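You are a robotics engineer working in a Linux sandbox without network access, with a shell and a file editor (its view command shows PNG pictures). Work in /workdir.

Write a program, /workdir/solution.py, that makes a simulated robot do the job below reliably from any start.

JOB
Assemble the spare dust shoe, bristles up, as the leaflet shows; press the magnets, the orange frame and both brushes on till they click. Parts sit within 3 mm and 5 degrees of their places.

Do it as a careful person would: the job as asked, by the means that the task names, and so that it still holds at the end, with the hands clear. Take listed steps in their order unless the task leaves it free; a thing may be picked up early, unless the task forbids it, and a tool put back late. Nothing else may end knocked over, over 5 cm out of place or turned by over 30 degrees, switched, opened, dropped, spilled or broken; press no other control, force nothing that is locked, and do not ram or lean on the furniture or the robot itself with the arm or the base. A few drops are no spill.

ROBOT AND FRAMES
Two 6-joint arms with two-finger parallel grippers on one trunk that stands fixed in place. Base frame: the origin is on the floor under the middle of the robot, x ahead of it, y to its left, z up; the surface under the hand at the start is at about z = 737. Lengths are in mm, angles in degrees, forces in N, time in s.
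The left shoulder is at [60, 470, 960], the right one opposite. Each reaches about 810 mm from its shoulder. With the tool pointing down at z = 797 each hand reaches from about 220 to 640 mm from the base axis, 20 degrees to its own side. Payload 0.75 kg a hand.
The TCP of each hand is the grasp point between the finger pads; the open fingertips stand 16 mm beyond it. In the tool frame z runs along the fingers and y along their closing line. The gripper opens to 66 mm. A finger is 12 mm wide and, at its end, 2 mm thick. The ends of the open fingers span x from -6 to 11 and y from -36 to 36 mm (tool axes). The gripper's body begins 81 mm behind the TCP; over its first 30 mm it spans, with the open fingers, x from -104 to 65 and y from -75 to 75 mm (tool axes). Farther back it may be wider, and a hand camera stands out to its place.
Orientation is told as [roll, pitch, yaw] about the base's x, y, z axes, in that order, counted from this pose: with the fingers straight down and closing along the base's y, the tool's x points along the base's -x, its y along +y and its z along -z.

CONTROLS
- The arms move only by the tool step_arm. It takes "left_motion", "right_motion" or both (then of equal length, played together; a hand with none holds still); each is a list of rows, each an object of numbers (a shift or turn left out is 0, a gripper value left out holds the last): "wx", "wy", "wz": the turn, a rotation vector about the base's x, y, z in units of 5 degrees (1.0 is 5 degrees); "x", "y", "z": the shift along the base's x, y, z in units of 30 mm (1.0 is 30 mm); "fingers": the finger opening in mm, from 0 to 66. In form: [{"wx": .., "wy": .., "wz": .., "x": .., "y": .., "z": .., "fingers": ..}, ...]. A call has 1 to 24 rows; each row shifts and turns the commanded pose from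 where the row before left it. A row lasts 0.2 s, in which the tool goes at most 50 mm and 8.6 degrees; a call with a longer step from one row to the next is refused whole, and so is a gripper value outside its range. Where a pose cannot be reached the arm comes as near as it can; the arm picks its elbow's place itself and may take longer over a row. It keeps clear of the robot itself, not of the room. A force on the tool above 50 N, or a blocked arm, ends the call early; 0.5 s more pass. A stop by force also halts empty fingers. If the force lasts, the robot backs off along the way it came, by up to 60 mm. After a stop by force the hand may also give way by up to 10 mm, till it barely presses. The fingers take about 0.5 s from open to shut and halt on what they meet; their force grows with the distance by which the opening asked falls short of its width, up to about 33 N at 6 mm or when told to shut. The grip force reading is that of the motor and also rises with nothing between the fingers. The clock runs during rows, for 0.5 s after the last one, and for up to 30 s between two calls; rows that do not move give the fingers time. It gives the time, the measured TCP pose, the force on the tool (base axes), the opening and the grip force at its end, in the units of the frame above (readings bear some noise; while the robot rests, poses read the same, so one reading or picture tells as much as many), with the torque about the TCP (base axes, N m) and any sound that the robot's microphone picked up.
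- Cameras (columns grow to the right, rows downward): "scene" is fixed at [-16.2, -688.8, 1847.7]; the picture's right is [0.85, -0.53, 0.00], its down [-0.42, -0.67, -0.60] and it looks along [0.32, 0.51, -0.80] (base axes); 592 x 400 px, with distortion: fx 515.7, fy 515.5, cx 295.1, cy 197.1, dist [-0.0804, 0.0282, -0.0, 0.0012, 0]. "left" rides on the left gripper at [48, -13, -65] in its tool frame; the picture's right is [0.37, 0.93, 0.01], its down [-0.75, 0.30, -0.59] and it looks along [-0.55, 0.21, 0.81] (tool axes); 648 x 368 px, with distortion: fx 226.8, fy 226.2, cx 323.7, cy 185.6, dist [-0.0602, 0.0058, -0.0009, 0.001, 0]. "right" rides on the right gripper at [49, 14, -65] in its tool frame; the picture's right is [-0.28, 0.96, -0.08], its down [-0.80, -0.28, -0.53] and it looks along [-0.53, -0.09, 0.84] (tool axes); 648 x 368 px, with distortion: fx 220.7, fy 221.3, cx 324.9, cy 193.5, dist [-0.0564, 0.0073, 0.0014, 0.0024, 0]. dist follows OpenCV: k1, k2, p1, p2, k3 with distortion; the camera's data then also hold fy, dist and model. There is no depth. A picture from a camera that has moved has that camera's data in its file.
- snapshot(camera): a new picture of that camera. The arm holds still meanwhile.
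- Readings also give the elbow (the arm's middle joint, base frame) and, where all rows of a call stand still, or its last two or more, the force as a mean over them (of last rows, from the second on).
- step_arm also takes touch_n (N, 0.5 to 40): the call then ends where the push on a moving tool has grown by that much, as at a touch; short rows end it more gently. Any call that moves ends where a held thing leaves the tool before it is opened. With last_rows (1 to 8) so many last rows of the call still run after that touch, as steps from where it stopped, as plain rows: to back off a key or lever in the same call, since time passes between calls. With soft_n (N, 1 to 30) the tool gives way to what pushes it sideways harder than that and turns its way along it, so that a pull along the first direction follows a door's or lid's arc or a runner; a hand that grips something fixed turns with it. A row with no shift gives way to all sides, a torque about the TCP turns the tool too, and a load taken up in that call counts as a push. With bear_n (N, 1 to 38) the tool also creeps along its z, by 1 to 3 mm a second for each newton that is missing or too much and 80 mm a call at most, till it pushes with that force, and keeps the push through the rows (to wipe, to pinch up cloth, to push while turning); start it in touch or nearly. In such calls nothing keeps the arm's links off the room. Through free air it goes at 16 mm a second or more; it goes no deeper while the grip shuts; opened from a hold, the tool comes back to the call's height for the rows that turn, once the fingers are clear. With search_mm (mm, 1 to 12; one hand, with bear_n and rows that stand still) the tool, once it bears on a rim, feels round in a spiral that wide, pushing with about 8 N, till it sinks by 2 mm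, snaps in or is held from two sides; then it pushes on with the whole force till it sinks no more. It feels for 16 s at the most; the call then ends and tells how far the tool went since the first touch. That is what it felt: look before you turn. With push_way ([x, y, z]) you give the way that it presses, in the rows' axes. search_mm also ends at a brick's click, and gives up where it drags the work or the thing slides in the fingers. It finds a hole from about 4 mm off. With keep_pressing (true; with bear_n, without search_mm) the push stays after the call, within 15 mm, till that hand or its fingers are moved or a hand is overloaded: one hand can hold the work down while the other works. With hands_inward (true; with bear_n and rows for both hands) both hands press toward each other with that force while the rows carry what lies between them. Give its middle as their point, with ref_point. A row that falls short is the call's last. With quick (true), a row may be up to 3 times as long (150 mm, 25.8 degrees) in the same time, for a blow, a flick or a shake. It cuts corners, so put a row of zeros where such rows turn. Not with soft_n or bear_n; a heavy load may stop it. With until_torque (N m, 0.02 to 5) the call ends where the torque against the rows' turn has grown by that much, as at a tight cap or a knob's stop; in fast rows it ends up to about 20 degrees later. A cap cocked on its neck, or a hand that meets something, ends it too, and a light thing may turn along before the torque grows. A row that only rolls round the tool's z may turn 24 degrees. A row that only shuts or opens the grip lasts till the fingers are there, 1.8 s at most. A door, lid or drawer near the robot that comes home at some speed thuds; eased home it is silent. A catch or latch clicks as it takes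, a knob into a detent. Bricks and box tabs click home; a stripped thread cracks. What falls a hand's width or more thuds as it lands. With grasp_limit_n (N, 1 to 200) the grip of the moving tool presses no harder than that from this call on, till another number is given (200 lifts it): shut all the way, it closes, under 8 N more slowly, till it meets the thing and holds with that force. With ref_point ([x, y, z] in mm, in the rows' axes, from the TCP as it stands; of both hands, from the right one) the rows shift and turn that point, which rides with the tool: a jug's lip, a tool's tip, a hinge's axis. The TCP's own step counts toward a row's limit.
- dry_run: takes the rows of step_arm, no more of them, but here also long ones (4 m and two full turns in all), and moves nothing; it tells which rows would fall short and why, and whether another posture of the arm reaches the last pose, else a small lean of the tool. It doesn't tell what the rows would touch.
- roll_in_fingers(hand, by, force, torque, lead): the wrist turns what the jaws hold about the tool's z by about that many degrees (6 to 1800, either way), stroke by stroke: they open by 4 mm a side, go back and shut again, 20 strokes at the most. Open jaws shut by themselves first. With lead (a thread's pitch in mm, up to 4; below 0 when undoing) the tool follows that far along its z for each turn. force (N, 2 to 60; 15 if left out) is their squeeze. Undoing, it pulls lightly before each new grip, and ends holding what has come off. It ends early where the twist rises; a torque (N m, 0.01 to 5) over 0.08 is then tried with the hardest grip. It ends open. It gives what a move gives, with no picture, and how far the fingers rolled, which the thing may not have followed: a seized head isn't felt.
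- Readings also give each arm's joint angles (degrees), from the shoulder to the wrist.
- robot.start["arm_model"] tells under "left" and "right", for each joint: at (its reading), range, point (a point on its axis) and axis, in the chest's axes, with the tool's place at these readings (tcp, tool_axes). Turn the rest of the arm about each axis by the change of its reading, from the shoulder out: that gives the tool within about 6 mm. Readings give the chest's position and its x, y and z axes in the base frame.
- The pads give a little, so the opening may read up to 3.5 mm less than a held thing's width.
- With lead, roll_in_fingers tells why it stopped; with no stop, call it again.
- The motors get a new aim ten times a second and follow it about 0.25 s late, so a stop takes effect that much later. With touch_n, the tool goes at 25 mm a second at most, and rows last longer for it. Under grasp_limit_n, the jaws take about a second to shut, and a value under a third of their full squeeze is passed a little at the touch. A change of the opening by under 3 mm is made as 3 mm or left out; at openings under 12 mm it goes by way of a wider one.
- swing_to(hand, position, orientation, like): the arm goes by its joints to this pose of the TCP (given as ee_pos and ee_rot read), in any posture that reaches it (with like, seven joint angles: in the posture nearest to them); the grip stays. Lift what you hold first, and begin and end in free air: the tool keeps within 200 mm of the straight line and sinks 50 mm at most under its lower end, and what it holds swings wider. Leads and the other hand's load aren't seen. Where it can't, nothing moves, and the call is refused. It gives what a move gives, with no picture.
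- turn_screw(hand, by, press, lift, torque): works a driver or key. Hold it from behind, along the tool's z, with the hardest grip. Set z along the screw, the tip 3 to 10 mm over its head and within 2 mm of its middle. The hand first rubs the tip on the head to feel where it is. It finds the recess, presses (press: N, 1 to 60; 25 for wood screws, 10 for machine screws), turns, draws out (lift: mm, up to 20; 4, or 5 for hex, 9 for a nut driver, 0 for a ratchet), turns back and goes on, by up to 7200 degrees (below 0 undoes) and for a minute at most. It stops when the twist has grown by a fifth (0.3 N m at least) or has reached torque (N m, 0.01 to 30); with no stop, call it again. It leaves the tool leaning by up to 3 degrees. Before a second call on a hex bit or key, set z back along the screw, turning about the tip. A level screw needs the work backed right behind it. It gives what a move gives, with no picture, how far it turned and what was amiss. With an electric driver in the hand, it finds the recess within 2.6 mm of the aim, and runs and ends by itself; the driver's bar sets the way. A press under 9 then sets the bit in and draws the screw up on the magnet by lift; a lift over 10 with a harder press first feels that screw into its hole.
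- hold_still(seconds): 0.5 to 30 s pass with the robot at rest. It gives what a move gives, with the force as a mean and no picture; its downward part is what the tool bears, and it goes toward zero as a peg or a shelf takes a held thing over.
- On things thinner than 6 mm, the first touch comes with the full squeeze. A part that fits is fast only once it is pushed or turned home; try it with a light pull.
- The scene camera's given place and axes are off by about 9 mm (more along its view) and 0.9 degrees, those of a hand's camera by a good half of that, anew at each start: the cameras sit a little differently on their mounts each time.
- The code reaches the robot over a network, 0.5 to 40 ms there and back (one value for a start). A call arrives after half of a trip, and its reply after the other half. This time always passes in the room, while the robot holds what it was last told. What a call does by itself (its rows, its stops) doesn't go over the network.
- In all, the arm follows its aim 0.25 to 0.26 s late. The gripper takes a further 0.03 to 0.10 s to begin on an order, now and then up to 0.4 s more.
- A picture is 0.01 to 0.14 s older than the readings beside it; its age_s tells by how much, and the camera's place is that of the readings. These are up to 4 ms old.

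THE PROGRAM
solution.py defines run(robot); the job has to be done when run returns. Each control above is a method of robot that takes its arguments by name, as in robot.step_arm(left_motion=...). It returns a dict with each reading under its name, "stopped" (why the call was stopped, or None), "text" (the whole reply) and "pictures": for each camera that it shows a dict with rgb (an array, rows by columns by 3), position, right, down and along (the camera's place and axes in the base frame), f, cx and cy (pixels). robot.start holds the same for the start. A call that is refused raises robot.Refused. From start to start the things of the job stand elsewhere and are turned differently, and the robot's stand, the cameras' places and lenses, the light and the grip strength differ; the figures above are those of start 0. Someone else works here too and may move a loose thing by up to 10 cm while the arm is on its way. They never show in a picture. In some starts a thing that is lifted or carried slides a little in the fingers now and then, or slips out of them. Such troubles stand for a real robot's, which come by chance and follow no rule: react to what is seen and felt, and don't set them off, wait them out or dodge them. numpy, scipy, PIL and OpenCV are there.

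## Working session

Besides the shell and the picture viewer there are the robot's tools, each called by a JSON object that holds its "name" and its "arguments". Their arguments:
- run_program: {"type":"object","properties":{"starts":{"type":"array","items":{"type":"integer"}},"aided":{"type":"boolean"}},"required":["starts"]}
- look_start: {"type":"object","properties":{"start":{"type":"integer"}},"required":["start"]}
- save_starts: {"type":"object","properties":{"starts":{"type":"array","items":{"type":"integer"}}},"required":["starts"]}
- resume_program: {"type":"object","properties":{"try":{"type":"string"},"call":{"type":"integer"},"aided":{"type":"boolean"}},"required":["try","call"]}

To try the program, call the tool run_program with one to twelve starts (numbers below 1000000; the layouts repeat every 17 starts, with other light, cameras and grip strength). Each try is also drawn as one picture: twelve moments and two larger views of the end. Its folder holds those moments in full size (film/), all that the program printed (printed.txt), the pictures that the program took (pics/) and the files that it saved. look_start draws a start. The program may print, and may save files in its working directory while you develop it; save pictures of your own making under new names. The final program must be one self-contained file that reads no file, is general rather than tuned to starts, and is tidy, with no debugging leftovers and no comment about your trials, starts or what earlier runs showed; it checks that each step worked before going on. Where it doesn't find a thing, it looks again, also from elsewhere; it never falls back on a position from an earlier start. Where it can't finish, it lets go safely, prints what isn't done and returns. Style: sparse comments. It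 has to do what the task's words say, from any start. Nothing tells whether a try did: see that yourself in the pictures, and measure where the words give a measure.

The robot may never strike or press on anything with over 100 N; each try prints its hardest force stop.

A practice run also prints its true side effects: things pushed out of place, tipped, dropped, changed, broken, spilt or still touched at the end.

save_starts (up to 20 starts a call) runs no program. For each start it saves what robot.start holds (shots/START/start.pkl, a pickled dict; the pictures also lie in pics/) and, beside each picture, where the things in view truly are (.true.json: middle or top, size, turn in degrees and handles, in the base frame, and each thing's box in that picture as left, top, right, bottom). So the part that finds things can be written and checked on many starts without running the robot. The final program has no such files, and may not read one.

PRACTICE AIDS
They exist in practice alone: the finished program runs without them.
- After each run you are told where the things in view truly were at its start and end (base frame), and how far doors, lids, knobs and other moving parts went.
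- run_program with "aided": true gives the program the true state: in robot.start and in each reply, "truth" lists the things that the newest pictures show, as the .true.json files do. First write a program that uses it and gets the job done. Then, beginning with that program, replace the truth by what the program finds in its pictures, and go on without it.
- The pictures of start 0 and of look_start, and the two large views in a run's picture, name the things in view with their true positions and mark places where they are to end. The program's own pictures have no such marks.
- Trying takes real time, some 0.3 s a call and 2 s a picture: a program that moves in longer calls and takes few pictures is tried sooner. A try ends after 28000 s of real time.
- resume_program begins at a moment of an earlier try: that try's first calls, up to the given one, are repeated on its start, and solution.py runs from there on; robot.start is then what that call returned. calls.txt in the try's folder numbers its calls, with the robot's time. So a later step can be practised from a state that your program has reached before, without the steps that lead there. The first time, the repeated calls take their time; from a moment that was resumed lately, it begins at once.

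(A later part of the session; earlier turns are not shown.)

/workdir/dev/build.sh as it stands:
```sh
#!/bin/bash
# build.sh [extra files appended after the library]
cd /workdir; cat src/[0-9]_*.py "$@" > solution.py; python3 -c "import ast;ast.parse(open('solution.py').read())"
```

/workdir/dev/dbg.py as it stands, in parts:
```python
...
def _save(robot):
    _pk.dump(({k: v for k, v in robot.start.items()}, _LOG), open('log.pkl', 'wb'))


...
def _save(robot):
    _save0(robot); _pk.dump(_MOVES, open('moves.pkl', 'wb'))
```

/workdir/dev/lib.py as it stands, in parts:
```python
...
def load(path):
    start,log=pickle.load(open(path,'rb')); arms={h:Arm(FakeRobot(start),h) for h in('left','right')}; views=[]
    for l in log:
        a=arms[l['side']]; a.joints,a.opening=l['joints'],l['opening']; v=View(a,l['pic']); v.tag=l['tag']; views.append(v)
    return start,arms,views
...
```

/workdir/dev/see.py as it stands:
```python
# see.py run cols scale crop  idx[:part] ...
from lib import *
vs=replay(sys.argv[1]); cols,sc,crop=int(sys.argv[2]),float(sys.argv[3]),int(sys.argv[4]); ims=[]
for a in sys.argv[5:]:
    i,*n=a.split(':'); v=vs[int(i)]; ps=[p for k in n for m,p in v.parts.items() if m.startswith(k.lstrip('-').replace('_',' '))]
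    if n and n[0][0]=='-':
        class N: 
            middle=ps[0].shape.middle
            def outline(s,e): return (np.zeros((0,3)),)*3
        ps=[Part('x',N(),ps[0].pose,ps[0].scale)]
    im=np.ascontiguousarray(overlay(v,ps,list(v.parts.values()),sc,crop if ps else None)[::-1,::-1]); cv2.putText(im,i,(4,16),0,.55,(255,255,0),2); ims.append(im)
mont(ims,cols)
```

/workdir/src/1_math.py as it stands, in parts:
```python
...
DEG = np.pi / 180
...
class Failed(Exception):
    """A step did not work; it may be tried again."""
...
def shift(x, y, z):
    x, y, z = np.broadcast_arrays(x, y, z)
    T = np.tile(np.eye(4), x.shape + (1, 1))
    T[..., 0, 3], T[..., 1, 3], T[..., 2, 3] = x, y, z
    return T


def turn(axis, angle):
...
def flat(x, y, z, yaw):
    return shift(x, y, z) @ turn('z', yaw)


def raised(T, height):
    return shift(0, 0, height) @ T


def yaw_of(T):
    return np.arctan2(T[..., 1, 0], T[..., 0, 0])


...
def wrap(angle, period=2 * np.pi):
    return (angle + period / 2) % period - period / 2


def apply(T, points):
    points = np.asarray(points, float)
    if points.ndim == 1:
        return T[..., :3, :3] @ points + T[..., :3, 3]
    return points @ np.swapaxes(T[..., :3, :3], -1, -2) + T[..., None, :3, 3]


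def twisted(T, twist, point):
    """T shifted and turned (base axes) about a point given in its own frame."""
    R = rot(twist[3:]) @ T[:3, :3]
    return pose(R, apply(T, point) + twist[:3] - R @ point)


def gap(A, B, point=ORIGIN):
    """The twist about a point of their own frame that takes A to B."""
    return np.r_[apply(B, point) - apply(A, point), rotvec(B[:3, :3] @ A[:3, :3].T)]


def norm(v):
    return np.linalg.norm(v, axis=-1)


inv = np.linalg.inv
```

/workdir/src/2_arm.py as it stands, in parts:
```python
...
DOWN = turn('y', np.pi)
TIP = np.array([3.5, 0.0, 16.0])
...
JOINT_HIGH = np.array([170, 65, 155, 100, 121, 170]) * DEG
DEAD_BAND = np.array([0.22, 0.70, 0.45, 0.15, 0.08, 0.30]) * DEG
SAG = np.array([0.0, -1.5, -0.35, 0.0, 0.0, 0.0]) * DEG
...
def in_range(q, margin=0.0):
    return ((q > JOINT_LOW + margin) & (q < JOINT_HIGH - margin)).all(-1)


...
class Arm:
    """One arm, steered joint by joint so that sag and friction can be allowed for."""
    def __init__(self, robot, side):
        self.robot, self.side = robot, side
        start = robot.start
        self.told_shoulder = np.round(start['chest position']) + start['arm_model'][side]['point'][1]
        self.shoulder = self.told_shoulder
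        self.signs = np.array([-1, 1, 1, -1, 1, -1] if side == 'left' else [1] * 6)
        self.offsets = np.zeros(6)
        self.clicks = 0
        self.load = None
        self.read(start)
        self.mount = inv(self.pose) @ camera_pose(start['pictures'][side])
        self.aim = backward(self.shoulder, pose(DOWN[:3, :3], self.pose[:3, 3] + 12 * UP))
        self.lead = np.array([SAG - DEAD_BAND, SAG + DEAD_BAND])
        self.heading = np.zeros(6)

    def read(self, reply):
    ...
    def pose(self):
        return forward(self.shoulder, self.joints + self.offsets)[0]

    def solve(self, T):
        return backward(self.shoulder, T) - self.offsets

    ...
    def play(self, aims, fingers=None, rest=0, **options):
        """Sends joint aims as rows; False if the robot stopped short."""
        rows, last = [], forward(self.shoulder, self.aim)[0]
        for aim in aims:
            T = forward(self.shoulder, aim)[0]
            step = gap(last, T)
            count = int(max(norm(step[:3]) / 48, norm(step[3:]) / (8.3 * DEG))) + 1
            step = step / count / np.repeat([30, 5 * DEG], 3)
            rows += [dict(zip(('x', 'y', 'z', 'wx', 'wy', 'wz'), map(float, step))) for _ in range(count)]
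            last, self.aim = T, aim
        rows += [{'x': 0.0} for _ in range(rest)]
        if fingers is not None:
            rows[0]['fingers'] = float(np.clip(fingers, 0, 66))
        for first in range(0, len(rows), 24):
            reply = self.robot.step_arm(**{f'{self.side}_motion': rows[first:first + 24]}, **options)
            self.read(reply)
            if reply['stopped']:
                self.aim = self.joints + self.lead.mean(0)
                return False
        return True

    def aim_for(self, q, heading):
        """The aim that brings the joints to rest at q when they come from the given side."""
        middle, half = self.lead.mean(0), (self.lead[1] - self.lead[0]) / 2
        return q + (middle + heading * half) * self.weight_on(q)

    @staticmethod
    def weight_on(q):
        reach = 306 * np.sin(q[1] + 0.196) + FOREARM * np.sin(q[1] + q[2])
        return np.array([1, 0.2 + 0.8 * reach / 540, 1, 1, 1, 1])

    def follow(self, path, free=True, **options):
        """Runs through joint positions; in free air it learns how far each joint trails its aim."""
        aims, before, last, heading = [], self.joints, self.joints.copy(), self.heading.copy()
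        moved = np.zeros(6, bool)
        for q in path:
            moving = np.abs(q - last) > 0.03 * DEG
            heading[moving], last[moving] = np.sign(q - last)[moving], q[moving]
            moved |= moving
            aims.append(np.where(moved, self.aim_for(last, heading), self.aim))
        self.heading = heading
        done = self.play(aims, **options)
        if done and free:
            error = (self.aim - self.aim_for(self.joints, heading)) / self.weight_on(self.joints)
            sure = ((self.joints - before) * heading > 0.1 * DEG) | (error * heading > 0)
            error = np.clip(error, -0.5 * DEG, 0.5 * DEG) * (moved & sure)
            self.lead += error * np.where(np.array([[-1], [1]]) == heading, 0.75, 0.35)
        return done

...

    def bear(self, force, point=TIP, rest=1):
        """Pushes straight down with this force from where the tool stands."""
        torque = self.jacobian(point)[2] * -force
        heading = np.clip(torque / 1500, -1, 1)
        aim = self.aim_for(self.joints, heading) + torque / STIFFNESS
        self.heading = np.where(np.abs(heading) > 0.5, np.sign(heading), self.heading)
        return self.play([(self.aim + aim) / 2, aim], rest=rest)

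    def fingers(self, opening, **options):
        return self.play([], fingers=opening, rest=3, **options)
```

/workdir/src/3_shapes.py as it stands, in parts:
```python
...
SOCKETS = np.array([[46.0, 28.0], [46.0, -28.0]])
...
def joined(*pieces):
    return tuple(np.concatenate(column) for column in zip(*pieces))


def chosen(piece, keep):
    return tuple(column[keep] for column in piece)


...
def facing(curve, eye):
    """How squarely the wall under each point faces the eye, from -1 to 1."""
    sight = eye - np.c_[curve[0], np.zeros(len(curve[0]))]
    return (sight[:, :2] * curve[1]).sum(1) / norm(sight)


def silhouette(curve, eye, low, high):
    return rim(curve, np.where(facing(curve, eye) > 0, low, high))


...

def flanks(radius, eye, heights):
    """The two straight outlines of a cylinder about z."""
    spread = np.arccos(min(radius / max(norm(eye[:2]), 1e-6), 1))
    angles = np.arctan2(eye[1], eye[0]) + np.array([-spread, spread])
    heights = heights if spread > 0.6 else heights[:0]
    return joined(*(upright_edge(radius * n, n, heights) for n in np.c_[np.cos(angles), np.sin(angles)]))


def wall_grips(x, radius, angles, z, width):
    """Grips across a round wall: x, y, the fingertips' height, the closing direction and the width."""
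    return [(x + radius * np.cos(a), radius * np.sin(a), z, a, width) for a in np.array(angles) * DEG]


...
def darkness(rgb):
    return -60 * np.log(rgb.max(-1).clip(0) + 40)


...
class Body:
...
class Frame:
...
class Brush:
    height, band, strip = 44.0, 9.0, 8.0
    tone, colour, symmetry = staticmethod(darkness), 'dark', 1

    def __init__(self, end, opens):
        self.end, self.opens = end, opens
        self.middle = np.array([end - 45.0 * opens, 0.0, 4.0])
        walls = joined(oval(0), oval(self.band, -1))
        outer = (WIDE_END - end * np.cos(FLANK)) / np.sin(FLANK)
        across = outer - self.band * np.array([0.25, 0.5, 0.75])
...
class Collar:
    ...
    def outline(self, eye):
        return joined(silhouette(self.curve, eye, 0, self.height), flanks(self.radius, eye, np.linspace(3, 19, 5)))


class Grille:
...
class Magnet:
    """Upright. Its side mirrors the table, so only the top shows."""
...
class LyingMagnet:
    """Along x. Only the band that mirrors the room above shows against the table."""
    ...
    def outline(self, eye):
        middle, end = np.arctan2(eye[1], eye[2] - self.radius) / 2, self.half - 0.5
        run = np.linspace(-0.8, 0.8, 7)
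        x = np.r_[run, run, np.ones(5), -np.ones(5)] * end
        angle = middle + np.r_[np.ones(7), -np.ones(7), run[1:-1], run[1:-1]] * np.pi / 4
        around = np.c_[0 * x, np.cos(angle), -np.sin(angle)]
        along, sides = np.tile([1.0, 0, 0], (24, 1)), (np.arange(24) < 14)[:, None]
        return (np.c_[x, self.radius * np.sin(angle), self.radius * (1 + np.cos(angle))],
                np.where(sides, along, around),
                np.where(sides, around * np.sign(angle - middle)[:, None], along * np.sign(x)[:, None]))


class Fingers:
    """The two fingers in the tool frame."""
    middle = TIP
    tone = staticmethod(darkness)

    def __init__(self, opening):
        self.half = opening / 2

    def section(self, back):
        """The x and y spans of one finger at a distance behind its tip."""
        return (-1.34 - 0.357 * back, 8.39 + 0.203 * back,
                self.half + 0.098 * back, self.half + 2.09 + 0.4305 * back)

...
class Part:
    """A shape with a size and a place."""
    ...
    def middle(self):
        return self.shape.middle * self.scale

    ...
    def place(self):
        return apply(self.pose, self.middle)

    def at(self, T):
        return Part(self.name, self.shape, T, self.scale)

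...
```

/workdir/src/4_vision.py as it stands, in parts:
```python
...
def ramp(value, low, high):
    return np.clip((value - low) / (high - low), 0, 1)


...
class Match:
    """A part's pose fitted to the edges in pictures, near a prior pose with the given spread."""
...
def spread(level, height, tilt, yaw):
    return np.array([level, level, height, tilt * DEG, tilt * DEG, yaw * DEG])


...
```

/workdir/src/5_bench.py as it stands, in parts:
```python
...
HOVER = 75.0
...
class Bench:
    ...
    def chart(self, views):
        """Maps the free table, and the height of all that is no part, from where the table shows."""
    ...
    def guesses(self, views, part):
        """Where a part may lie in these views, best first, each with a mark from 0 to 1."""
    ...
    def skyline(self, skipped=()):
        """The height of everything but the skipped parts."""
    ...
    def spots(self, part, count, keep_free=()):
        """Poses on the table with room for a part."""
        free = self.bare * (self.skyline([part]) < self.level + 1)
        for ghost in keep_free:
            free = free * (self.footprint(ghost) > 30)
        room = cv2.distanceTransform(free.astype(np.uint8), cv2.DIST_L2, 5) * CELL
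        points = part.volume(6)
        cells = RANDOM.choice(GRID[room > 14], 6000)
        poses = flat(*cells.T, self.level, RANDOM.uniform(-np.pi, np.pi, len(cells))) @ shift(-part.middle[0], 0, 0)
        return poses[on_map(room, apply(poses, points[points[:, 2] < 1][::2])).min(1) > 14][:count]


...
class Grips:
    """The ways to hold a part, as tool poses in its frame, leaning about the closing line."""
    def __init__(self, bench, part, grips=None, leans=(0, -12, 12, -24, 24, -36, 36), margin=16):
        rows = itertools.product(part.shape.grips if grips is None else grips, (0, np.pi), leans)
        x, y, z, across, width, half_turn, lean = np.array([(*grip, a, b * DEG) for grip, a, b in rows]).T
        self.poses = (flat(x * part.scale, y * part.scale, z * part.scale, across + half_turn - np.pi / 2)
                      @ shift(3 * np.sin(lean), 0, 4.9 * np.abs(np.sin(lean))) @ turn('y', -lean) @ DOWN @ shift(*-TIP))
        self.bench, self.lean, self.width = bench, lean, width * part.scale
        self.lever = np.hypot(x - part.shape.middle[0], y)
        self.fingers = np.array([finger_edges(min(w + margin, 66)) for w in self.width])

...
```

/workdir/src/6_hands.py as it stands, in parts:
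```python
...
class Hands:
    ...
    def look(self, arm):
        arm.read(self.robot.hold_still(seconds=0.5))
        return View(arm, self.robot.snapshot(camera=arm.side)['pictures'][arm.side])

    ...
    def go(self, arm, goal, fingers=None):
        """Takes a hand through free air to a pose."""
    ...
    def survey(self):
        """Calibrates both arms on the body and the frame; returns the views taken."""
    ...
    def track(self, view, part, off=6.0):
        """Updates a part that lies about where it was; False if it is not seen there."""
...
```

```bash
cd /workdir && cat runs/010_start12/o.txt
```

```text
plain j4 sd [0.08 0.01 0.01 0.07 0.14 0.05]
    j4 [-0.08 -0.25 -0.32 -0.39 -0.46 -0.04 -0.11 -0.18 -0.25 -0.32 -0.47 -0.06 -0.13 -0.2 ]
plain j4 kick sd [0.01 0.01 0.01 0.11 0.17 0.14]
    j4 [-0.26  0.16  0.18  0.11  0.04 -0.1  -0.31 -0.28 -0.1  -0.1  -0.25 -0.34]
    j5 [-0.01  0.19  0.18  0.49  0.39  0.19  0.09  0.19  0.2   0.09  0.18 -0.  ]
plain j5 sd [0.01 0.01 0.01 0.08 0.14 0.15]
    j5 [0.13 0.26 0.18 0.31 0.14 0.27 0.39 0.23 0.35 0.48 0.61 0.04 0.17 0.3 ]
plain j3 kick sd [0.01 0.01 0.05 0.07 0.17 0.13]
    j3 [-0.09 -0.06 -0.02 -0.11 -0.07 -0.04 -0.21 -0.08 -0.03 -0.12  0.03 -0.13]
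    j4 [-0.14 -0.14 -0.03 -0.57 -0.47 -0.06 -0.25 -0.37 -0.16 -0.34 -0.46 -0.26]
soft j4 sd [0.01 0.01 0.04 0.11 0.14 0.13]
    j4 [-0.43 -0.5  -0.34 -0.41 -0.48 -0.55 -0.62 -0.69 -0.76 -0.65 -0.72 -0.81 -0.65 -0.62]
soft j4 kick sd [0.01 0.01 0.01 0.07 0.12 0.15]
    j4 [-0.18 -0.24 -0.23 -0.29 -0.46 -0.56 -0.37 -0.49 -0.25 -0.42 -0.57 -0.34]
    j5 [0.62 0.3  0.11 0.52 0.51 0.51 0.32 0.1  0.31 0.42 0.41 0.41]
soft j5 sd [0.   0.01 0.03 0.09 0.05 0.21]
    j5 [ 0.54  0.67  0.19  0.32  0.45  0.58 -0.07  0.06  0.19  0.32  0.45  0.39  0.52  0.65]
soft j3 kick sd [0.01 0.01 0.01 0.09 0.01 0.11]
    j3 [-0.04 -0.18 -0.06 -0.24 -0.11 -0.26 -0.05 -0.2  -0.2  -0.07 -0.31 -0.09]
    j4 [-0.46 -0.56 -0.22 -0.22 -0.23 -0.22 -0.25 -0.25 -0.25 -0.25 -0.24 -0.25]
soft j4 back kick sd [0.03 0.01 0.01 0.13 0.06 0.12]
    j3 [-0.2  -0.13 -0.07 -0.02 -0.03 -0.36 -0.3  -0.24 -0.36 -0.28 -0.33 -0.37]
    j4 [-0.18 -0.11 -0.54 -0.56 -0.52 -0.55 -0.48 -0.49 -0.43 -0.45 -0.39 -0.41]
    j5 [0.34 0.44 0.33 0.11 0.34 0.44 0.54 0.32 0.44 0.23 0.34 0.53]
soft arm kick sd [0.06 0.1  0.08 0.07 0.12 0.08]
    j0 [0.23 0.24 0.17 0.09 0.12 0.24 0.16 0.17 0.1  0.26 0.23 0.2  0.26 0.22 0.23 0.22]
    j1 [-0.16 -0.3  -0.44 -0.6  -0.65 -0.73 -0.66 -0.69 -0.73 -0.89 -0.66 -0.68 -0.74 -0.78 -0.66 -0.73]
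    j2 [0.24 0.28 0.46 0.31 0.22 0.25 0.09 0.21 0.26 0.36 0.21 0.2  0.31 0.31 0.24 0.26]
    j3 [-0.07 -0.34 -0.24 -0.15 -0.05 -0.24 -0.16 -0.16 -0.06 -0.27 -0.26 -0.13 -0.27 -0.15 -0.24 -0.16]
    j4 [-0.61 -0.61 -0.8  -0.7  -0.62 -0.43 -0.36 -0.51 -0.59 -0.74 -0.53 -0.52 -0.64 -0.71 -0.61 -0.63]
soft arm back sd [0.08 0.26 0.12 0.1  0.13 0.18]
    j0 [0.31 0.37 0.45 0.54 0.61 0.65 0.71 0.76 0.67 0.73 0.74 0.62 0.7  0.67 0.73 0.63]
    j1 [-0.49 -0.31 -0.1   0.1   0.29  0.51  0.67  0.72  0.9   0.64  0.69  0.5   0.6   0.7   0.63  0.73]
    j2 [0.48 0.69 0.88 0.89 0.95 0.86 0.98 0.98 0.69 0.89 1.09 1.11 1.19 0.94 0.94 0.91]
    j3 [-0.25 -0.27 -0.25 -0.16 -0.17 -0.15 -0.05 -0.35 -0.24 -0.16 -0.35 -0.24 -0.44 -0.16 -0.35 -0.15]
    j4 [-0.24 -0.62 -0.52 -0.51 -0.54 -0.35 -0.53 -0.43 -0.22 -0.33 -0.4  -0.7  -0.61 -0.35 -0.29 -0.3 ]
```

```bash
cd /workdir && python3 - <<'E'
p='src/2_arm.py'; s=open(p).read()
s=s.replace("""        self.lead = np.array([SAG - DEAD_BAND, SAG + DEAD_BAND])
""","""        self.lead = np.c_[SAG, DEAD_BAND]
        self.doubt = np.array([np.diag([0.5 * DEG, 0.2 * band + 0.03 * DEG]) ** 2 for band in DEAD_BAND])
""")
s=s.replace("DEAD_BAND = np.array([0.22, 0.70, 0.45, 0.15, 0.08, 0.30]) * DEG","DEAD_BAND = np.array([0.25, 0.80, 0.50, 0.12, 0.10, 0.30]) * DEG\nJITTER = np.array([0.08, 0.13, 0.15, 0.10, 0.16, 0.20]) * DEG")
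s=s.replace("self.aim = self.joints + self.lead.mean(0)\n","self.aim = self.aim_for(self.joints, 0)\n                self.doubt[:, 0, 0] += DEG ** 2\n")
s=s.replace("""        middle, half = self.lead.mean(0), (self.lead[1] - self.lead[0]) / 2
        return q + (middle + heading * half) * self.weight_on(q)
""","""        return q + (self.lead[:, 0] + heading * self.lead[:, 1]) * self.weight_on(q)
""")
a=s.index("        if done and free:"); b=s.index("    def bear(")
s=s[:a]+'''        self.doubt += np.diag([1, 0.1]) * (0.02 * DEG + 0.006 * np.abs(self.joints - before)[:5].max()) ** 2
        if done and free:
            error = (self.aim - self.aim_for(self.joints, heading)) / self.weight_on(self.joints)
            slid = (self.joints - turning) * heading > 0.2 * DEG
            for j in np.nonzero(moved & (slid | (error * heading > 0)))[0]:
                way = np.array([1, heading[j]])
                gain = self.doubt[j] @ way / (way @ self.doubt[j] @ way + JITTER[j] ** 2)
                self.lead[j] += gain * np.clip(error[j], -DEG, DEG)
                self.doubt[j] -= np.outer(gain, way @ self.doubt[j])
        return done

    def line(self, *goals, point=TIP, pace=12.0, **options):
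        """Moves a point of the tool straight from goal pose to goal pose, pace mm a row."""
        poses = []
        for start, goal in zip((self.pose,) + goals, goals):
            twist = gap(start, goal, point)
            count = int(max(norm(twist[:3]) / pace, norm(twist[3:]) / (0.4 * pace * DEG))) + 1
            poses += [twisted(start, twist * (k + 1) / count, point) for k in range(count)]
        path = self.solve(np.array(poses))
        if not in_range(path, -6 * DEG).all():
            raise Failed(f'the {self.side} arm does not reach')
        return self.follow(path, rest=1, **options)

    def settle(self, goal, point=TIP, within=0.5, tries=5):
        """Comes down to a pose, again and again until the point is in place."""
        for attempt in range(tries):
            self.line(*[raised(goal, 7)][:attempt], goal, point=point, pace=5)
            error = gap(self.pose, goal, point)
            if norm(error[:2]) < within and abs(error[2]) < 2 * within:
                return

'''+s[b:]
s=s.replace("""        moved = np.zeros(6, bool)
        for q in path:
            moving = np.abs(q - last) > 0.03 * DEG
""","""        moved, turning = np.zeros(6, bool), before
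        for q in path:
            moving = np.abs(q - last) > 0.03 * DEG
            turning = np.where(moving & (np.sign(q - last) != heading), last, turning)
""")
open(p,'w').write(s)

p='src/3_shapes.py'; s=open(p).read()
s=s.replace("return -60 * np.log(rgb.max(-1).clip(0) + 40)","return -rgb.max(-1)")
s=s.replace("""        return joined(silhouette(self.curve, eye, 0, self.height), flanks(self.radius, eye, np.linspace(3, 19, 5)))""",
"""        glossy = (facing(self.curve, eye) > 0) & (norm(self.curve[0]) > self.bore + 1)
        return silhouette(chosen(self.curve, ~glossy), eye, 0, self.height)""")
a=s.index("def flanks("); b=s.index("def wall_grips"); s=s[:a]+s[b:]
s=s.replace("/ 2, self.half - 0.5","/ 2, self.half - 0.3").replace("run[1:-1]] * np.pi / 4","run[1:-1]] * 58 * DEG")
s=s.replace("height, band, strip = 44.0, 9.0, 8.0","height, band, strip = 45.0, 10.0, 8.0")
open(p,'w').write(s)
p='src/3_shapes.py'; s=open(p).read()
s=s.replace('''    middle = TIP
    tone = staticmethod(darkness)
''','''    middle = TIP
    tone = staticmethod(lambda rgb: -60 * np.log(rgb.max(-1).clip(0) + 40))
''')
open(p,'w').write(s)
E
cat > src/7_handling.py <<'E'
# ---------------------------------------------------------------- handling

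REGRIP_COST = 1.2
TIPPING_TURN = 80 * DEG


def cheapest(costs):
    return np.unravel_index(costs.argmin(), costs.shape)


class Handling(Hands):
    """Picking parts up and putting them down."""

    def costs(self, grips, poses, skipped, only=(True, True)):
        return np.array([grips.costs(arm, poses, skipped, use) for arm, use in zip(self.arms, only)])

    def pick(self, arm, part, grips, index):
        grip, width = grips.poses[index], grips.width[index]
        self.go(arm, raised(part.pose @ grip, HOVER), 66)
        self.track(self.look(arm), part)
        arm.line(raised(part.pose @ grip, part.shape.height + 10 - apply(grip, TIP)[2]), fingers=width + 16)
        self.track(self.look(arm), part, 3)
        arm.settle(part.pose @ grip, within=0.9)
        arm.fingers(0)
        self.track(self.look(arm), part, 3)
        arm.load, arm.load_width, part.pose = part.at(inv(arm.pose) @ part.pose), arm.opening, None
        arm.line(raised(arm.pose, HOVER))

    def put(self, arm, part, place):
        goal = place @ inv(arm.load.pose)
        self.go(arm, raised(goal, HOVER))
        arm.line(raised(goal, 8))
        arm.line(raised(goal, -0.7), pace=3, free=False)
        arm.fingers(arm.load_width + 16)
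        part.pose, part.shape, arm.load = place, arm.load.shape, None
        arm.line(raised(arm.pose, HOVER))

    def relocate(self, part, spots, extra, limit=np.inf):
        """Moves a part to the cheapest of these spots; False if none comes under the limit."""
        grips = Grips(self.bench, part)
        taking = self.costs(grips, [part.pose], [part]) + np.abs(grips.lean) * 0.5 + grips.strain
        costs = taking + self.costs(grips, spots, [part], np.isfinite(taking)) + np.reshape(extra, (-1, 1))
        if not costs.min(initial=np.inf) < limit:
            return False
        k, spot, index = cheapest(costs)
        self.pick(self.arms[k], part, grips, index)
        self.put(self.arms[k], part, spots[spot])
        return True

    def fetch(self, part, grips, using):
        """Picks a part up with a grip that suits its use (costs by arm and grip), regripping if need be."""
        for _ in range(4):
            direct = self.costs(grips, [part.pose], [part])[:, 0] + using
            if direct.min() > using.min() + REGRIP_COST:
                spots = self.bench.spots(part, 400)
                later = (self.costs(grips, spots, [part], using < using.min() + 1.5) + using[:, None]).min((0, 2))
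                best = np.argsort(later)[:120]
                if self.relocate(part, spots[best], later[best] + REGRIP_COST, direct.min()):
                    continue
            if np.isfinite(direct.min()):
                k, index = cheapest(direct)
                self.pick(self.arms[k], part, grips, index)
                return k, index
        raise Failed(f'no way to take the {part.name}')

    def stand(self, magnet):
        """Takes a lying magnet with the hand leaning one way and sets it upright leaning the other."""
        grips = Grips(self.bench, magnet, magnet.shape.grips[:1], (-44, -39, -34, 34, 39, 44))
        ahead = np.sign(grips.poses[:, 0, 2])
        grips.poses = shift(-2.5 * ahead, 0, 0) @ grips.poses
        upright = Part(magnet.name, Magnet(), scale=magnet.scale)
        spots = self.bench.spots(upright, 500)
        costs = np.full((2, len(spots), len(ahead)), np.inf)
        turns = {}
        for sign in (1, -1):
            turns[sign] = shift(0, 0, 8.3 * magnet.scale) @ turn('y', sign * TIPPING_TURN) @ shift(*-magnet.middle)
            costs = np.minimum(costs, self.costs(grips, spots @ turns[sign], [magnet], [ahead == sign] * 2))
        costs += self.onward(upright, spots)[:, None]
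        k, index = self.fetch(magnet, grips, costs.min(1))
        arm = self.arms[k]
        arm.load = upright.at(arm.load.pose @ inv(turns[ahead[index]]))
        self.put(arm, magnet, spots[costs[k, :, index].argmin()])

    def onward(self, part, spots):
        near = min(self.arms, key=lambda arm: norm(arm.shoulder - self.bench.parts[0].place))
        return 3 * ramp(norm(spots[:, :2, 3] - near.shoulder[:2]), 520, 700)


E
python3 - <<'E'
p='/workdir/src/5_bench.py'; s=open(p).read()
s=s.replace("self.lever = np.hypot(x - part.shape.middle[0], y)","self.strain = 0.025 * np.hypot(x - part.shape.middle[0], y)")
s=s.replace("free = self.bare * (self.skyline([part]) < self.level + 1)","free = self.bare * (self.skyline([p for p in self.parts if p.name == part.name]) < self.level + 1)")
open(p,'w').write(s)
E
cat >> dev/dbg.py <<'E'
_settle = Arm.settle
def _settle2(self, goal, point=TIP, *a, **k):
    n = len(_MOVES); _settle(self, goal, point, *a, **k); print('   settle x%d' % (len(_MOVES) - n), gap(goal, self.pose, point) / _U)
Arm.settle = _settle2
_pick = Handling.pick
def _pick2(self, arm, part, grips, index):
    print('PICK', part.name, arm.side, 'at', part.place[:2], 'grip', apply(grips.poses[index], TIP), 'lean %.0f' % (grips.lean[index] / DEG), 'move', len(_MOVES))
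    r = _pick(self, arm, part, grips, index); print('   width %.1f closed %.1f lifted %.1f' % (grips.width[index], arm.load_width, arm.opening)); return r
Handling.pick = _pick2
_put = Handling.put
def _put2(self, arm, part, place):
    print('PUT', part.name, place[:2, 3], '%.0f' % (yaw_of(place) / DEG)); return _put(self, arm, part, place)
Handling.put = _put2


E
cat > dev/x_1.py <<'E'
def setup(robot):
    H=Handling(robot); vs=H.survey(); b=H.bench
    for n,sh in(('body',Body()),('frame',Frame()),('wide brush',Brush(45,1)),('narrow brush',Brush(47,-1)),('collar',Collar()),('grille',Grille()),('magnet 1',LyingMagnet()),('magnet 2',LyingMagnet())):
        p=Part(n,sh,scale=b.scale); sc,T=b.guesses(vs,p)[0]; p.pose=flat(*T[:2,3],b.level,yaw_of(T)); b.parts.append(p); print(n,round(sc,2),p.place,round(yaw_of(T)/DEG))
    b.chart(vs); print('level',b.level,'scale',b.scale)
    return H,b,{p.name:p for p in b.parts}
def inspect(H,p):
    G=Grips(H.bench,p); k,_,i=cheapest(H.costs(G,[p.pose],[p])+abs(G.lean))
    H.go(H.arms[k],raised(p.pose@G.poses[i],40),66); H.track(H.look(H.arms[k]),p)
def insert(H,p,body,local,depth,grips=None,leans=(0,-12,12,-24,24)):
    b=H.bench; G=Grips(b,p,grips,leans); n=1 if p.shape.symmetry==1 else 12; L=local@turn('z',np.arange(n)*2*np.pi/n)
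    c=H.costs(G,body.pose@L,[p,body,*b.fitted])+3*abs(G.lean)+G.strain
    k,i=H.fetch(p,G,c.min(1)); arm=H.arms[k]; local=L[c[k,:,i].argmin()]; pt=arm.load.place if n==1 else arm.load.pose[:3,3]
    goal=lambda h: raised(body.pose@local@inv(arm.load.pose),h)
    def see(off):
        v=H.look(arm); H.track(v,body,off); held=arm.load.at(v.tool@arm.load.pose)
        m=Match([v],held,spread(1,1,3,3) if n==1 else spread(1,.05,.01,.01),point=apply(inv(arm.load.pose),TIP),radii=(10,7,4,2.5,1.5) if n==1 else (3,2,1.5))
        print('   held',gap(held.pose,m.pose,held.middle)/_U,'%.2f %d'%(m.share,m.count))
        if n==1 and m.share>.7: arm.load.pose=inv(v.tool)@m.pose
    print('INSERT',p.name)
    H.go(arm,goal(50)); see(6); arm.line(goal(12)); see(2); arm.settle(goal(3),pt,.4); see(2)
    for t,o in enumerate([(0,0),(0,0),(1,0),(-.5,.9),(-.5,-.9),(-1,0),(.5,.9),(.5,-.9)]):
        S=shift(*o,0); arm.line(*[S@goal(5)][:t],S@goal(-3.5),point=pt,pace=3,free=False); e=gap(goal(0),arm.pose,pt)/_U; print('   peck',o,e,arm.force)
        if e[2]<-2: break
    H.look(arm)
    arm.line(raised(arm.pose,-depth-e[2]),pace=3,free=False); print('   down',gap(goal(0),arm.pose,pt)/_U,arm.force)
    for f in (6,12): arm.bear(f); print('   bear',f,gap(goal(0),arm.pose,pt)/_U,arm.force)
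    H.look(arm); arm.bear(0)
    p.pose=arm.pose@arm.load.pose; arm.load=None; arm.fingers(arm.load_width+10); arm.line(raised(arm.pose,HOVER)); arm.fingers(66); H.track(H.look(arm),body); b.fitted.append(p)
    return arm
def press(H,arm,xy,top,forces=(5,10,15,20,25,30,35),yaw=None,opening=0):
    b=H.bench; d=xy-arm.shoulder[:2]; az=np.arctan2(d[1],d[0])
    for lean in range(0,40,5):
        T=flat(*xy,b.level+top,az)@turn('y',-lean*DEG)@turn('z',0 if yaw is None else wrap(yaw-az,np.pi))@DOWN@shift(*-TIP)
        if in_range(arm.solve(raised(T,70)),3*DEG): break
    print('PRESS lean',lean); H.go(arm,raised(T,60),opening); arm.line(raised(T,12)); arm.settle(raised(T,4),within=.6)
    for h in np.arange(0,-14,-3.):
        arm.line(raised(T,h),free=False)
        if gap(T,arm.pose,TIP)[2]>h+1.7: break
    n=arm.clicks
    for f in forces:
        arm.bear(f,rest=2); print('   f',f,gap(T,arm.pose,TIP)/_U,'z',round(apply(arm.pose,TIP)[2]-b.level,1),arm.force)
        if arm.clicks>n: break
    arm.bear(0); arm.line(raised(T,60)); arm.fingers(66); H.track(H.look(arm),b.parts[0])
E
cat > dev/x_1r.py <<'E'
def run(robot):
    try:
        H,b,P=setup(robot); s=b.scale; body=P['body']
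        for k,n in enumerate(('magnet 1','magnet 2')):
            inspect(H,P[n]); H.stand(P[n])
            arm=insert(H,P[n],body,shift(*SOCKETS[k]*s,16*s),5)
            press(H,arm,apply(body.pose,np.r_[SOCKETS[k]*s,0])[:2],P[n].pose[2,3]-b.level+15*s)
    finally: _save(robot)
E
dev/build.sh dev/dbg.py dev/x_1.py dev/x_1r.py
```

```text
(no output)
```

{"name": "run_program", "arguments": {"starts": [12], "aided": true}}

```text
start 12: the program ran to its end; ended at 401 s after 250 calls; force stops 0; side effects: none; picture: runs/011_start12/film.png
truly, at the start (base frame, mm): dust shoe body middle [425.0, 59.0, 754.0], turned -85.0 degrees; spindle collar middle [433.0, 383.0, 757.0], turned 68.0 degrees; hose grille middle [290.0, -46.0, 756.0], turned 4.0 degrees; magnet plug middle [331.0, -162.0, 752.0], turned 116.0 degrees; magnet plug middle [473.0, 202.0, 752.0], turned -138.0 degrees; brush frame middle [300.0, 94.0, 754.0], turned -90.0 degrees; wide brush middle [362.0, 289.0, 768.0], turned 40.0 degrees; narrow brush middle [396.0, -121.0, 768.0], turned -60.0 degrees; jog wheel middle [341.0, 484.0, 757.0], turned -72.0 degrees; selector knob middle [500.0, 479.0, 757.0], turned -111.0 degrees; crank handle middle [506.0, 546.0, 756.0], turned -39.0 degrees; selector knob middle [547.0, 515.0, 757.0], turned -48.0 degrees; leaflet middle [644.0, 98.0, 878.0], turned -94.0 degrees; front shell middle [419.0, 634.0, 752.0], turned -99.0 degrees; controller case middle [416.0, 728.0, 756.0], turned -96.0 degrees
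truly, at the end (base frame, mm): dust shoe body middle [424.0, 60.0, 754.0], turned -85.0 degrees; spindle collar middle [433.0, 380.0, 757.0], turned 66.0 degrees; hose grille middle [290.0, -46.0, 756.0], turned 4.0 degrees; magnet plug middle [397.0, 51.0, 763.0], turned -136.0 degrees; magnet plug middle [452.0, 56.0, 763.0], turned 53.0 degrees; brush frame middle [300.0, 94.0, 754.0], turned -90.0 degrees; wide brush middle [362.0, 289.0, 768.0], turned 40.0 degrees; narrow brush middle [396.0, -121.0, 768.0], turned -60.0 degrees; leaflet middle [644.0, 98.0, 878.0], turned -94.0 degrees; jog wheel middle [341.0, 484.0, 757.0], turned -72.0 degrees; selector knob middle [500.0, 479.0, 757.0], turned -111.0 degrees
 [-0.76  1.32  0.31] share 0.98 n 124
   track #31 magnet 2 [-2.08 -0.75 -5.45] share 0.79 n 19
PICK magnet 2 right at [ 333.41 -164.43] grip [0.   0.   1.48] lean 0 move 87
   track #32 magnet 2 [ 0.59  0.38 -1.71] share 0.96 n 23
   track #33 magnet 2 [-0.7  -0.5  -0.75] share 0.75 n 18
   settle x1 [ 0.1  -0.53  0.12  0.21 -0.   -0.23]
   track #34 magnet 2 LOST
   width 11.8 closed 10.3 lifted 10.3
PUT magnet 2 [381. -54.] 155
PICK magnet 2 left at [381. -54.] grip [0.82 0.   4.22] lean 34 move 97
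   track #35 magnet 2 [-1.69 -0.91  6.6 ] share 0.71 n 17
   track #36 magnet 2 [-1.17  0.55 -0.81] share 0.58 n 14
   settle x2 [-0.09  0.32  0.92  0.03 -0.04  0.23]
   track #37 magnet 2 LOST
   width 11.8 closed 10.6 lifted 10.6
PUT magnet 2 [375. 405.] 179
PICK magnet 2 left at [375. 405.] grip [0.   0.   5.91] lean 0 move 109
   track #38 magnet 2 [ 2.72 -2.68  0.  ] share 1.00 n 24
   track #39 magnet 2 [-0.29  0.31 -0.  ] share 0.58 n 14
   settle x2 [-0.11 -0.46 -0.09  0.1   0.2  -0.4 ]
   track #40 magnet 2 LOST
   width 11.8 closed 10.3 lifted 10.3
INSERT magnet 2
   track #41 body [ 0.17 -0.17 -0.14] share 0.98 n 113
   held [0. 0. 0. 0. 0. 0.] 0.00 0
   track #42 body [0.21 0.11 0.03] share 0.99 n 86
   held [-0.04  0.75 -0.   -0.   -0.    0.  ] 0.57 4
   settle x5 [ 0.43  0.55  0.   -0.06 -0.01 -0.24]
   track #43 body [-0.15  0.04 -0.17] share 1.00 n 81
   held [-0.72  0.85 -0.   -0.   -0.    0.  ] 0.00 0
   peck (0, 0) [ 1.15 -0.13 -1.74 -0.14 -0.17 -0.03] [0.  0.2 3.4]
   peck (0, 0) [ 1.31 -0.84 -0.72 -0.14 -0.05  0.03] [ 0.1 -0.6  4.8]
   peck (1, 0) [ 0.71  0.18 -3.92  0.05 -0.03  0.05] [-2.   4.9  2.6]
   down [ 0.61  0.73 -5.48  0.17  0.07  0.07] [-7.3 10.2  2.9]
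   bear 6 [ 0.64  1.08 -5.77  0.27  0.04  0.04] [-5.2  6.4  8.8]
   bear 12 [ 0.67  1.1  -5.77  0.22  0.1   0.09] [-2.9  2.7 15.5]
   TEXT t=369 heard: snap
   track #46 body [-0.29  0.12 -0.34] share 0.95 n 130
PRESS lean 0
   settle x3 [-0.4  -0.31  0.38  0.03  0.03  0.13]
   f 5 [0.11 0.53 0.09 0.11 0.07 0.32] z 24.8 [-1.7  2.7  7.5]
   f 10 [ 0.34  0.51 -0.05  0.17  0.02  0.26] z 24.7 [-3.3  4.4 12.5]
   f 15 [0.32 0.65 0.08 0.26 0.07 0.25] z 24.8 [-4.   4.6 17.5]
   f 20 [0.35 0.73 0.07 0.26 0.08 0.29] z 24.8 [-0.3  1.3 21.7]
   f 25 [0.45 0.8  0.15 0.26 0.07 0.29] z 24.9 [-4.7  6.8 25. ]
   f 30 [0.46 0.77 0.07 0.3  0.01 0.32] z 24.8 [ 2.7 -2.  31.1]
   f 35 [ 0.53  0.89  0.06  0.36 -0.04  0.28] z 24.8 [-3.1  4.5 36.3]
   track #47 body [ 0.04 -0.24  0.29] share 0.95 n 183
```

```bash
cd /workdir && head -52 runs/011_start12/printed.txt | tail -43; cd dev; python3 see.py 011 5 4 170 17:magnet_1 20:magnet_1 21:magnet_1 22:magnet_1 23:magnet_1 26:magnet_1 27:magnet_1 28:magnet_1 29:magnet_1 30:magnet_1 36:magnet_2 37:magnet_2 38:magnet_2 39:magnet_2 40:magnet_2 41:magnet_2 43:magnet_2 44:magnet_2 45:magnet_2 46:magnet_2
```

```text
   track #14 magnet 1 [-0.47 -0.01  0.52] share 0.79 n 19
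PICK magnet 1 left at [478.71 199.47] grip [-0.62  0.    2.5 ] lean 12 move 19
   track #15 magnet 1 [-0.23 -0.06  1.74] share 0.83 n 20
   track #16 magnet 1 [ 0.23  0.6  -3.06] share 0.75 n 18
   settle x1 [-0.15 -0.73  0.1  -0.17 -0.05  0.41]
   track #17 magnet 1 LOST
   width 11.8 closed 10.3 lifted 10.3
PUT magnet 1 [495. 435.] 111
PICK magnet 1 left at [495. 435.] grip [-0.61  0.    4.56] lean 39 move 29
   track #18 magnet 1 LOST
   track #19 magnet 1 LOST
   settle x4 [ 0.54  0.23  0.02 -0.31 -0.17  0.18]
   track #20 magnet 1 LOST
   width 11.8 closed 10.3 lifted 10.3
PUT magnet 1 [378. 423.] -8
PICK magnet 1 left at [378. 423.] grip [0.   0.   5.91] lean 0 move 42
   track #21 magnet 1 [ 2.37 -1.78  0.  ] share 0.96 n 23
   track #22 magnet 1 [-0.01 -0.03  0.  ] share 0.75 n 18
   settle x2 [ 0.06  0.32 -0.72  0.06 -0.31  0.31]
   track #23 magnet 1 LOST
   width 11.8 closed 10.3 lifted 10.3
INSERT magnet 1
   track #24 body [ 0.66 -0.35 -0.2 ] share 0.96 n 114
   held [0. 0. 0. 0. 0. 0.] 0.00 0
   track #25 body [-0.01 -0.03 -0.01] share 0.91 n 88
   held [0. 0. 0. 0. 0. 0.] 0.00 0
   settle x5 [ 1.14  0.04 -0.94  0.01 -0.04  0.04]
   track #26 body [ 0.13  0.34 -0.06] share 0.92 n 81
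   held [0. 0. 0. 0. 0. 0.] 0.00 0
   peck (0, 0) [ 1.33 -1.28 -0.4  -0.13 -0.29 -0.01] [ 2.2 -3.   5.4]
   peck (0, 0) [ 0.48 -0.94 -0.28 -0.11 -0.17 -0.19] [-2.1  2.2  5.5]
   peck (1, 0) [ 0.65 -0.68 -1.67 -0.29 -0.45  0.07] [ 1.9 -2.9  2.1]
   peck (-0.5, 0.9) [-0.6   0.4  -2.51 -0.16 -0.33 -0.24] [ 0.3 -0.8  2.8]
   down [-0.96  0.94 -4.27 -0.03 -0.2  -0.23] [-7.4  6.8  5. ]
   bear 6 [-0.73  0.89 -4.23 -0.12 -0.3  -0.23] [-4.8  5.5 10.8]
   bear 12 [-0.49  0.95 -4.3  -0.09 -0.39 -0.26] [ 2.9 -3.2 14.6]
   track #29 body [-0.34  0.15  0.42] share 0.98 n 149
PRESS lean 0
   settle x5 [-1.17  2.05 -1.34  0.47  0.3  -0.35]
   TEXT t=242 heard: snap
   f 5 [ 0.77 -0.81 -1.25 -0.08 -0.07  0.19] z 25.0 [-10.   10.9   6.1]
   f 10 [ 0.77 -0.64 -1.18  0.04  0.03  0.2 ] z 25.1 [-7.9  9.5 12.5]
   f 15 [ 0.86 -0.55 -1.18  0.04  0.03  0.21] z 25.1 [-1.5  2.4 18.1]
```

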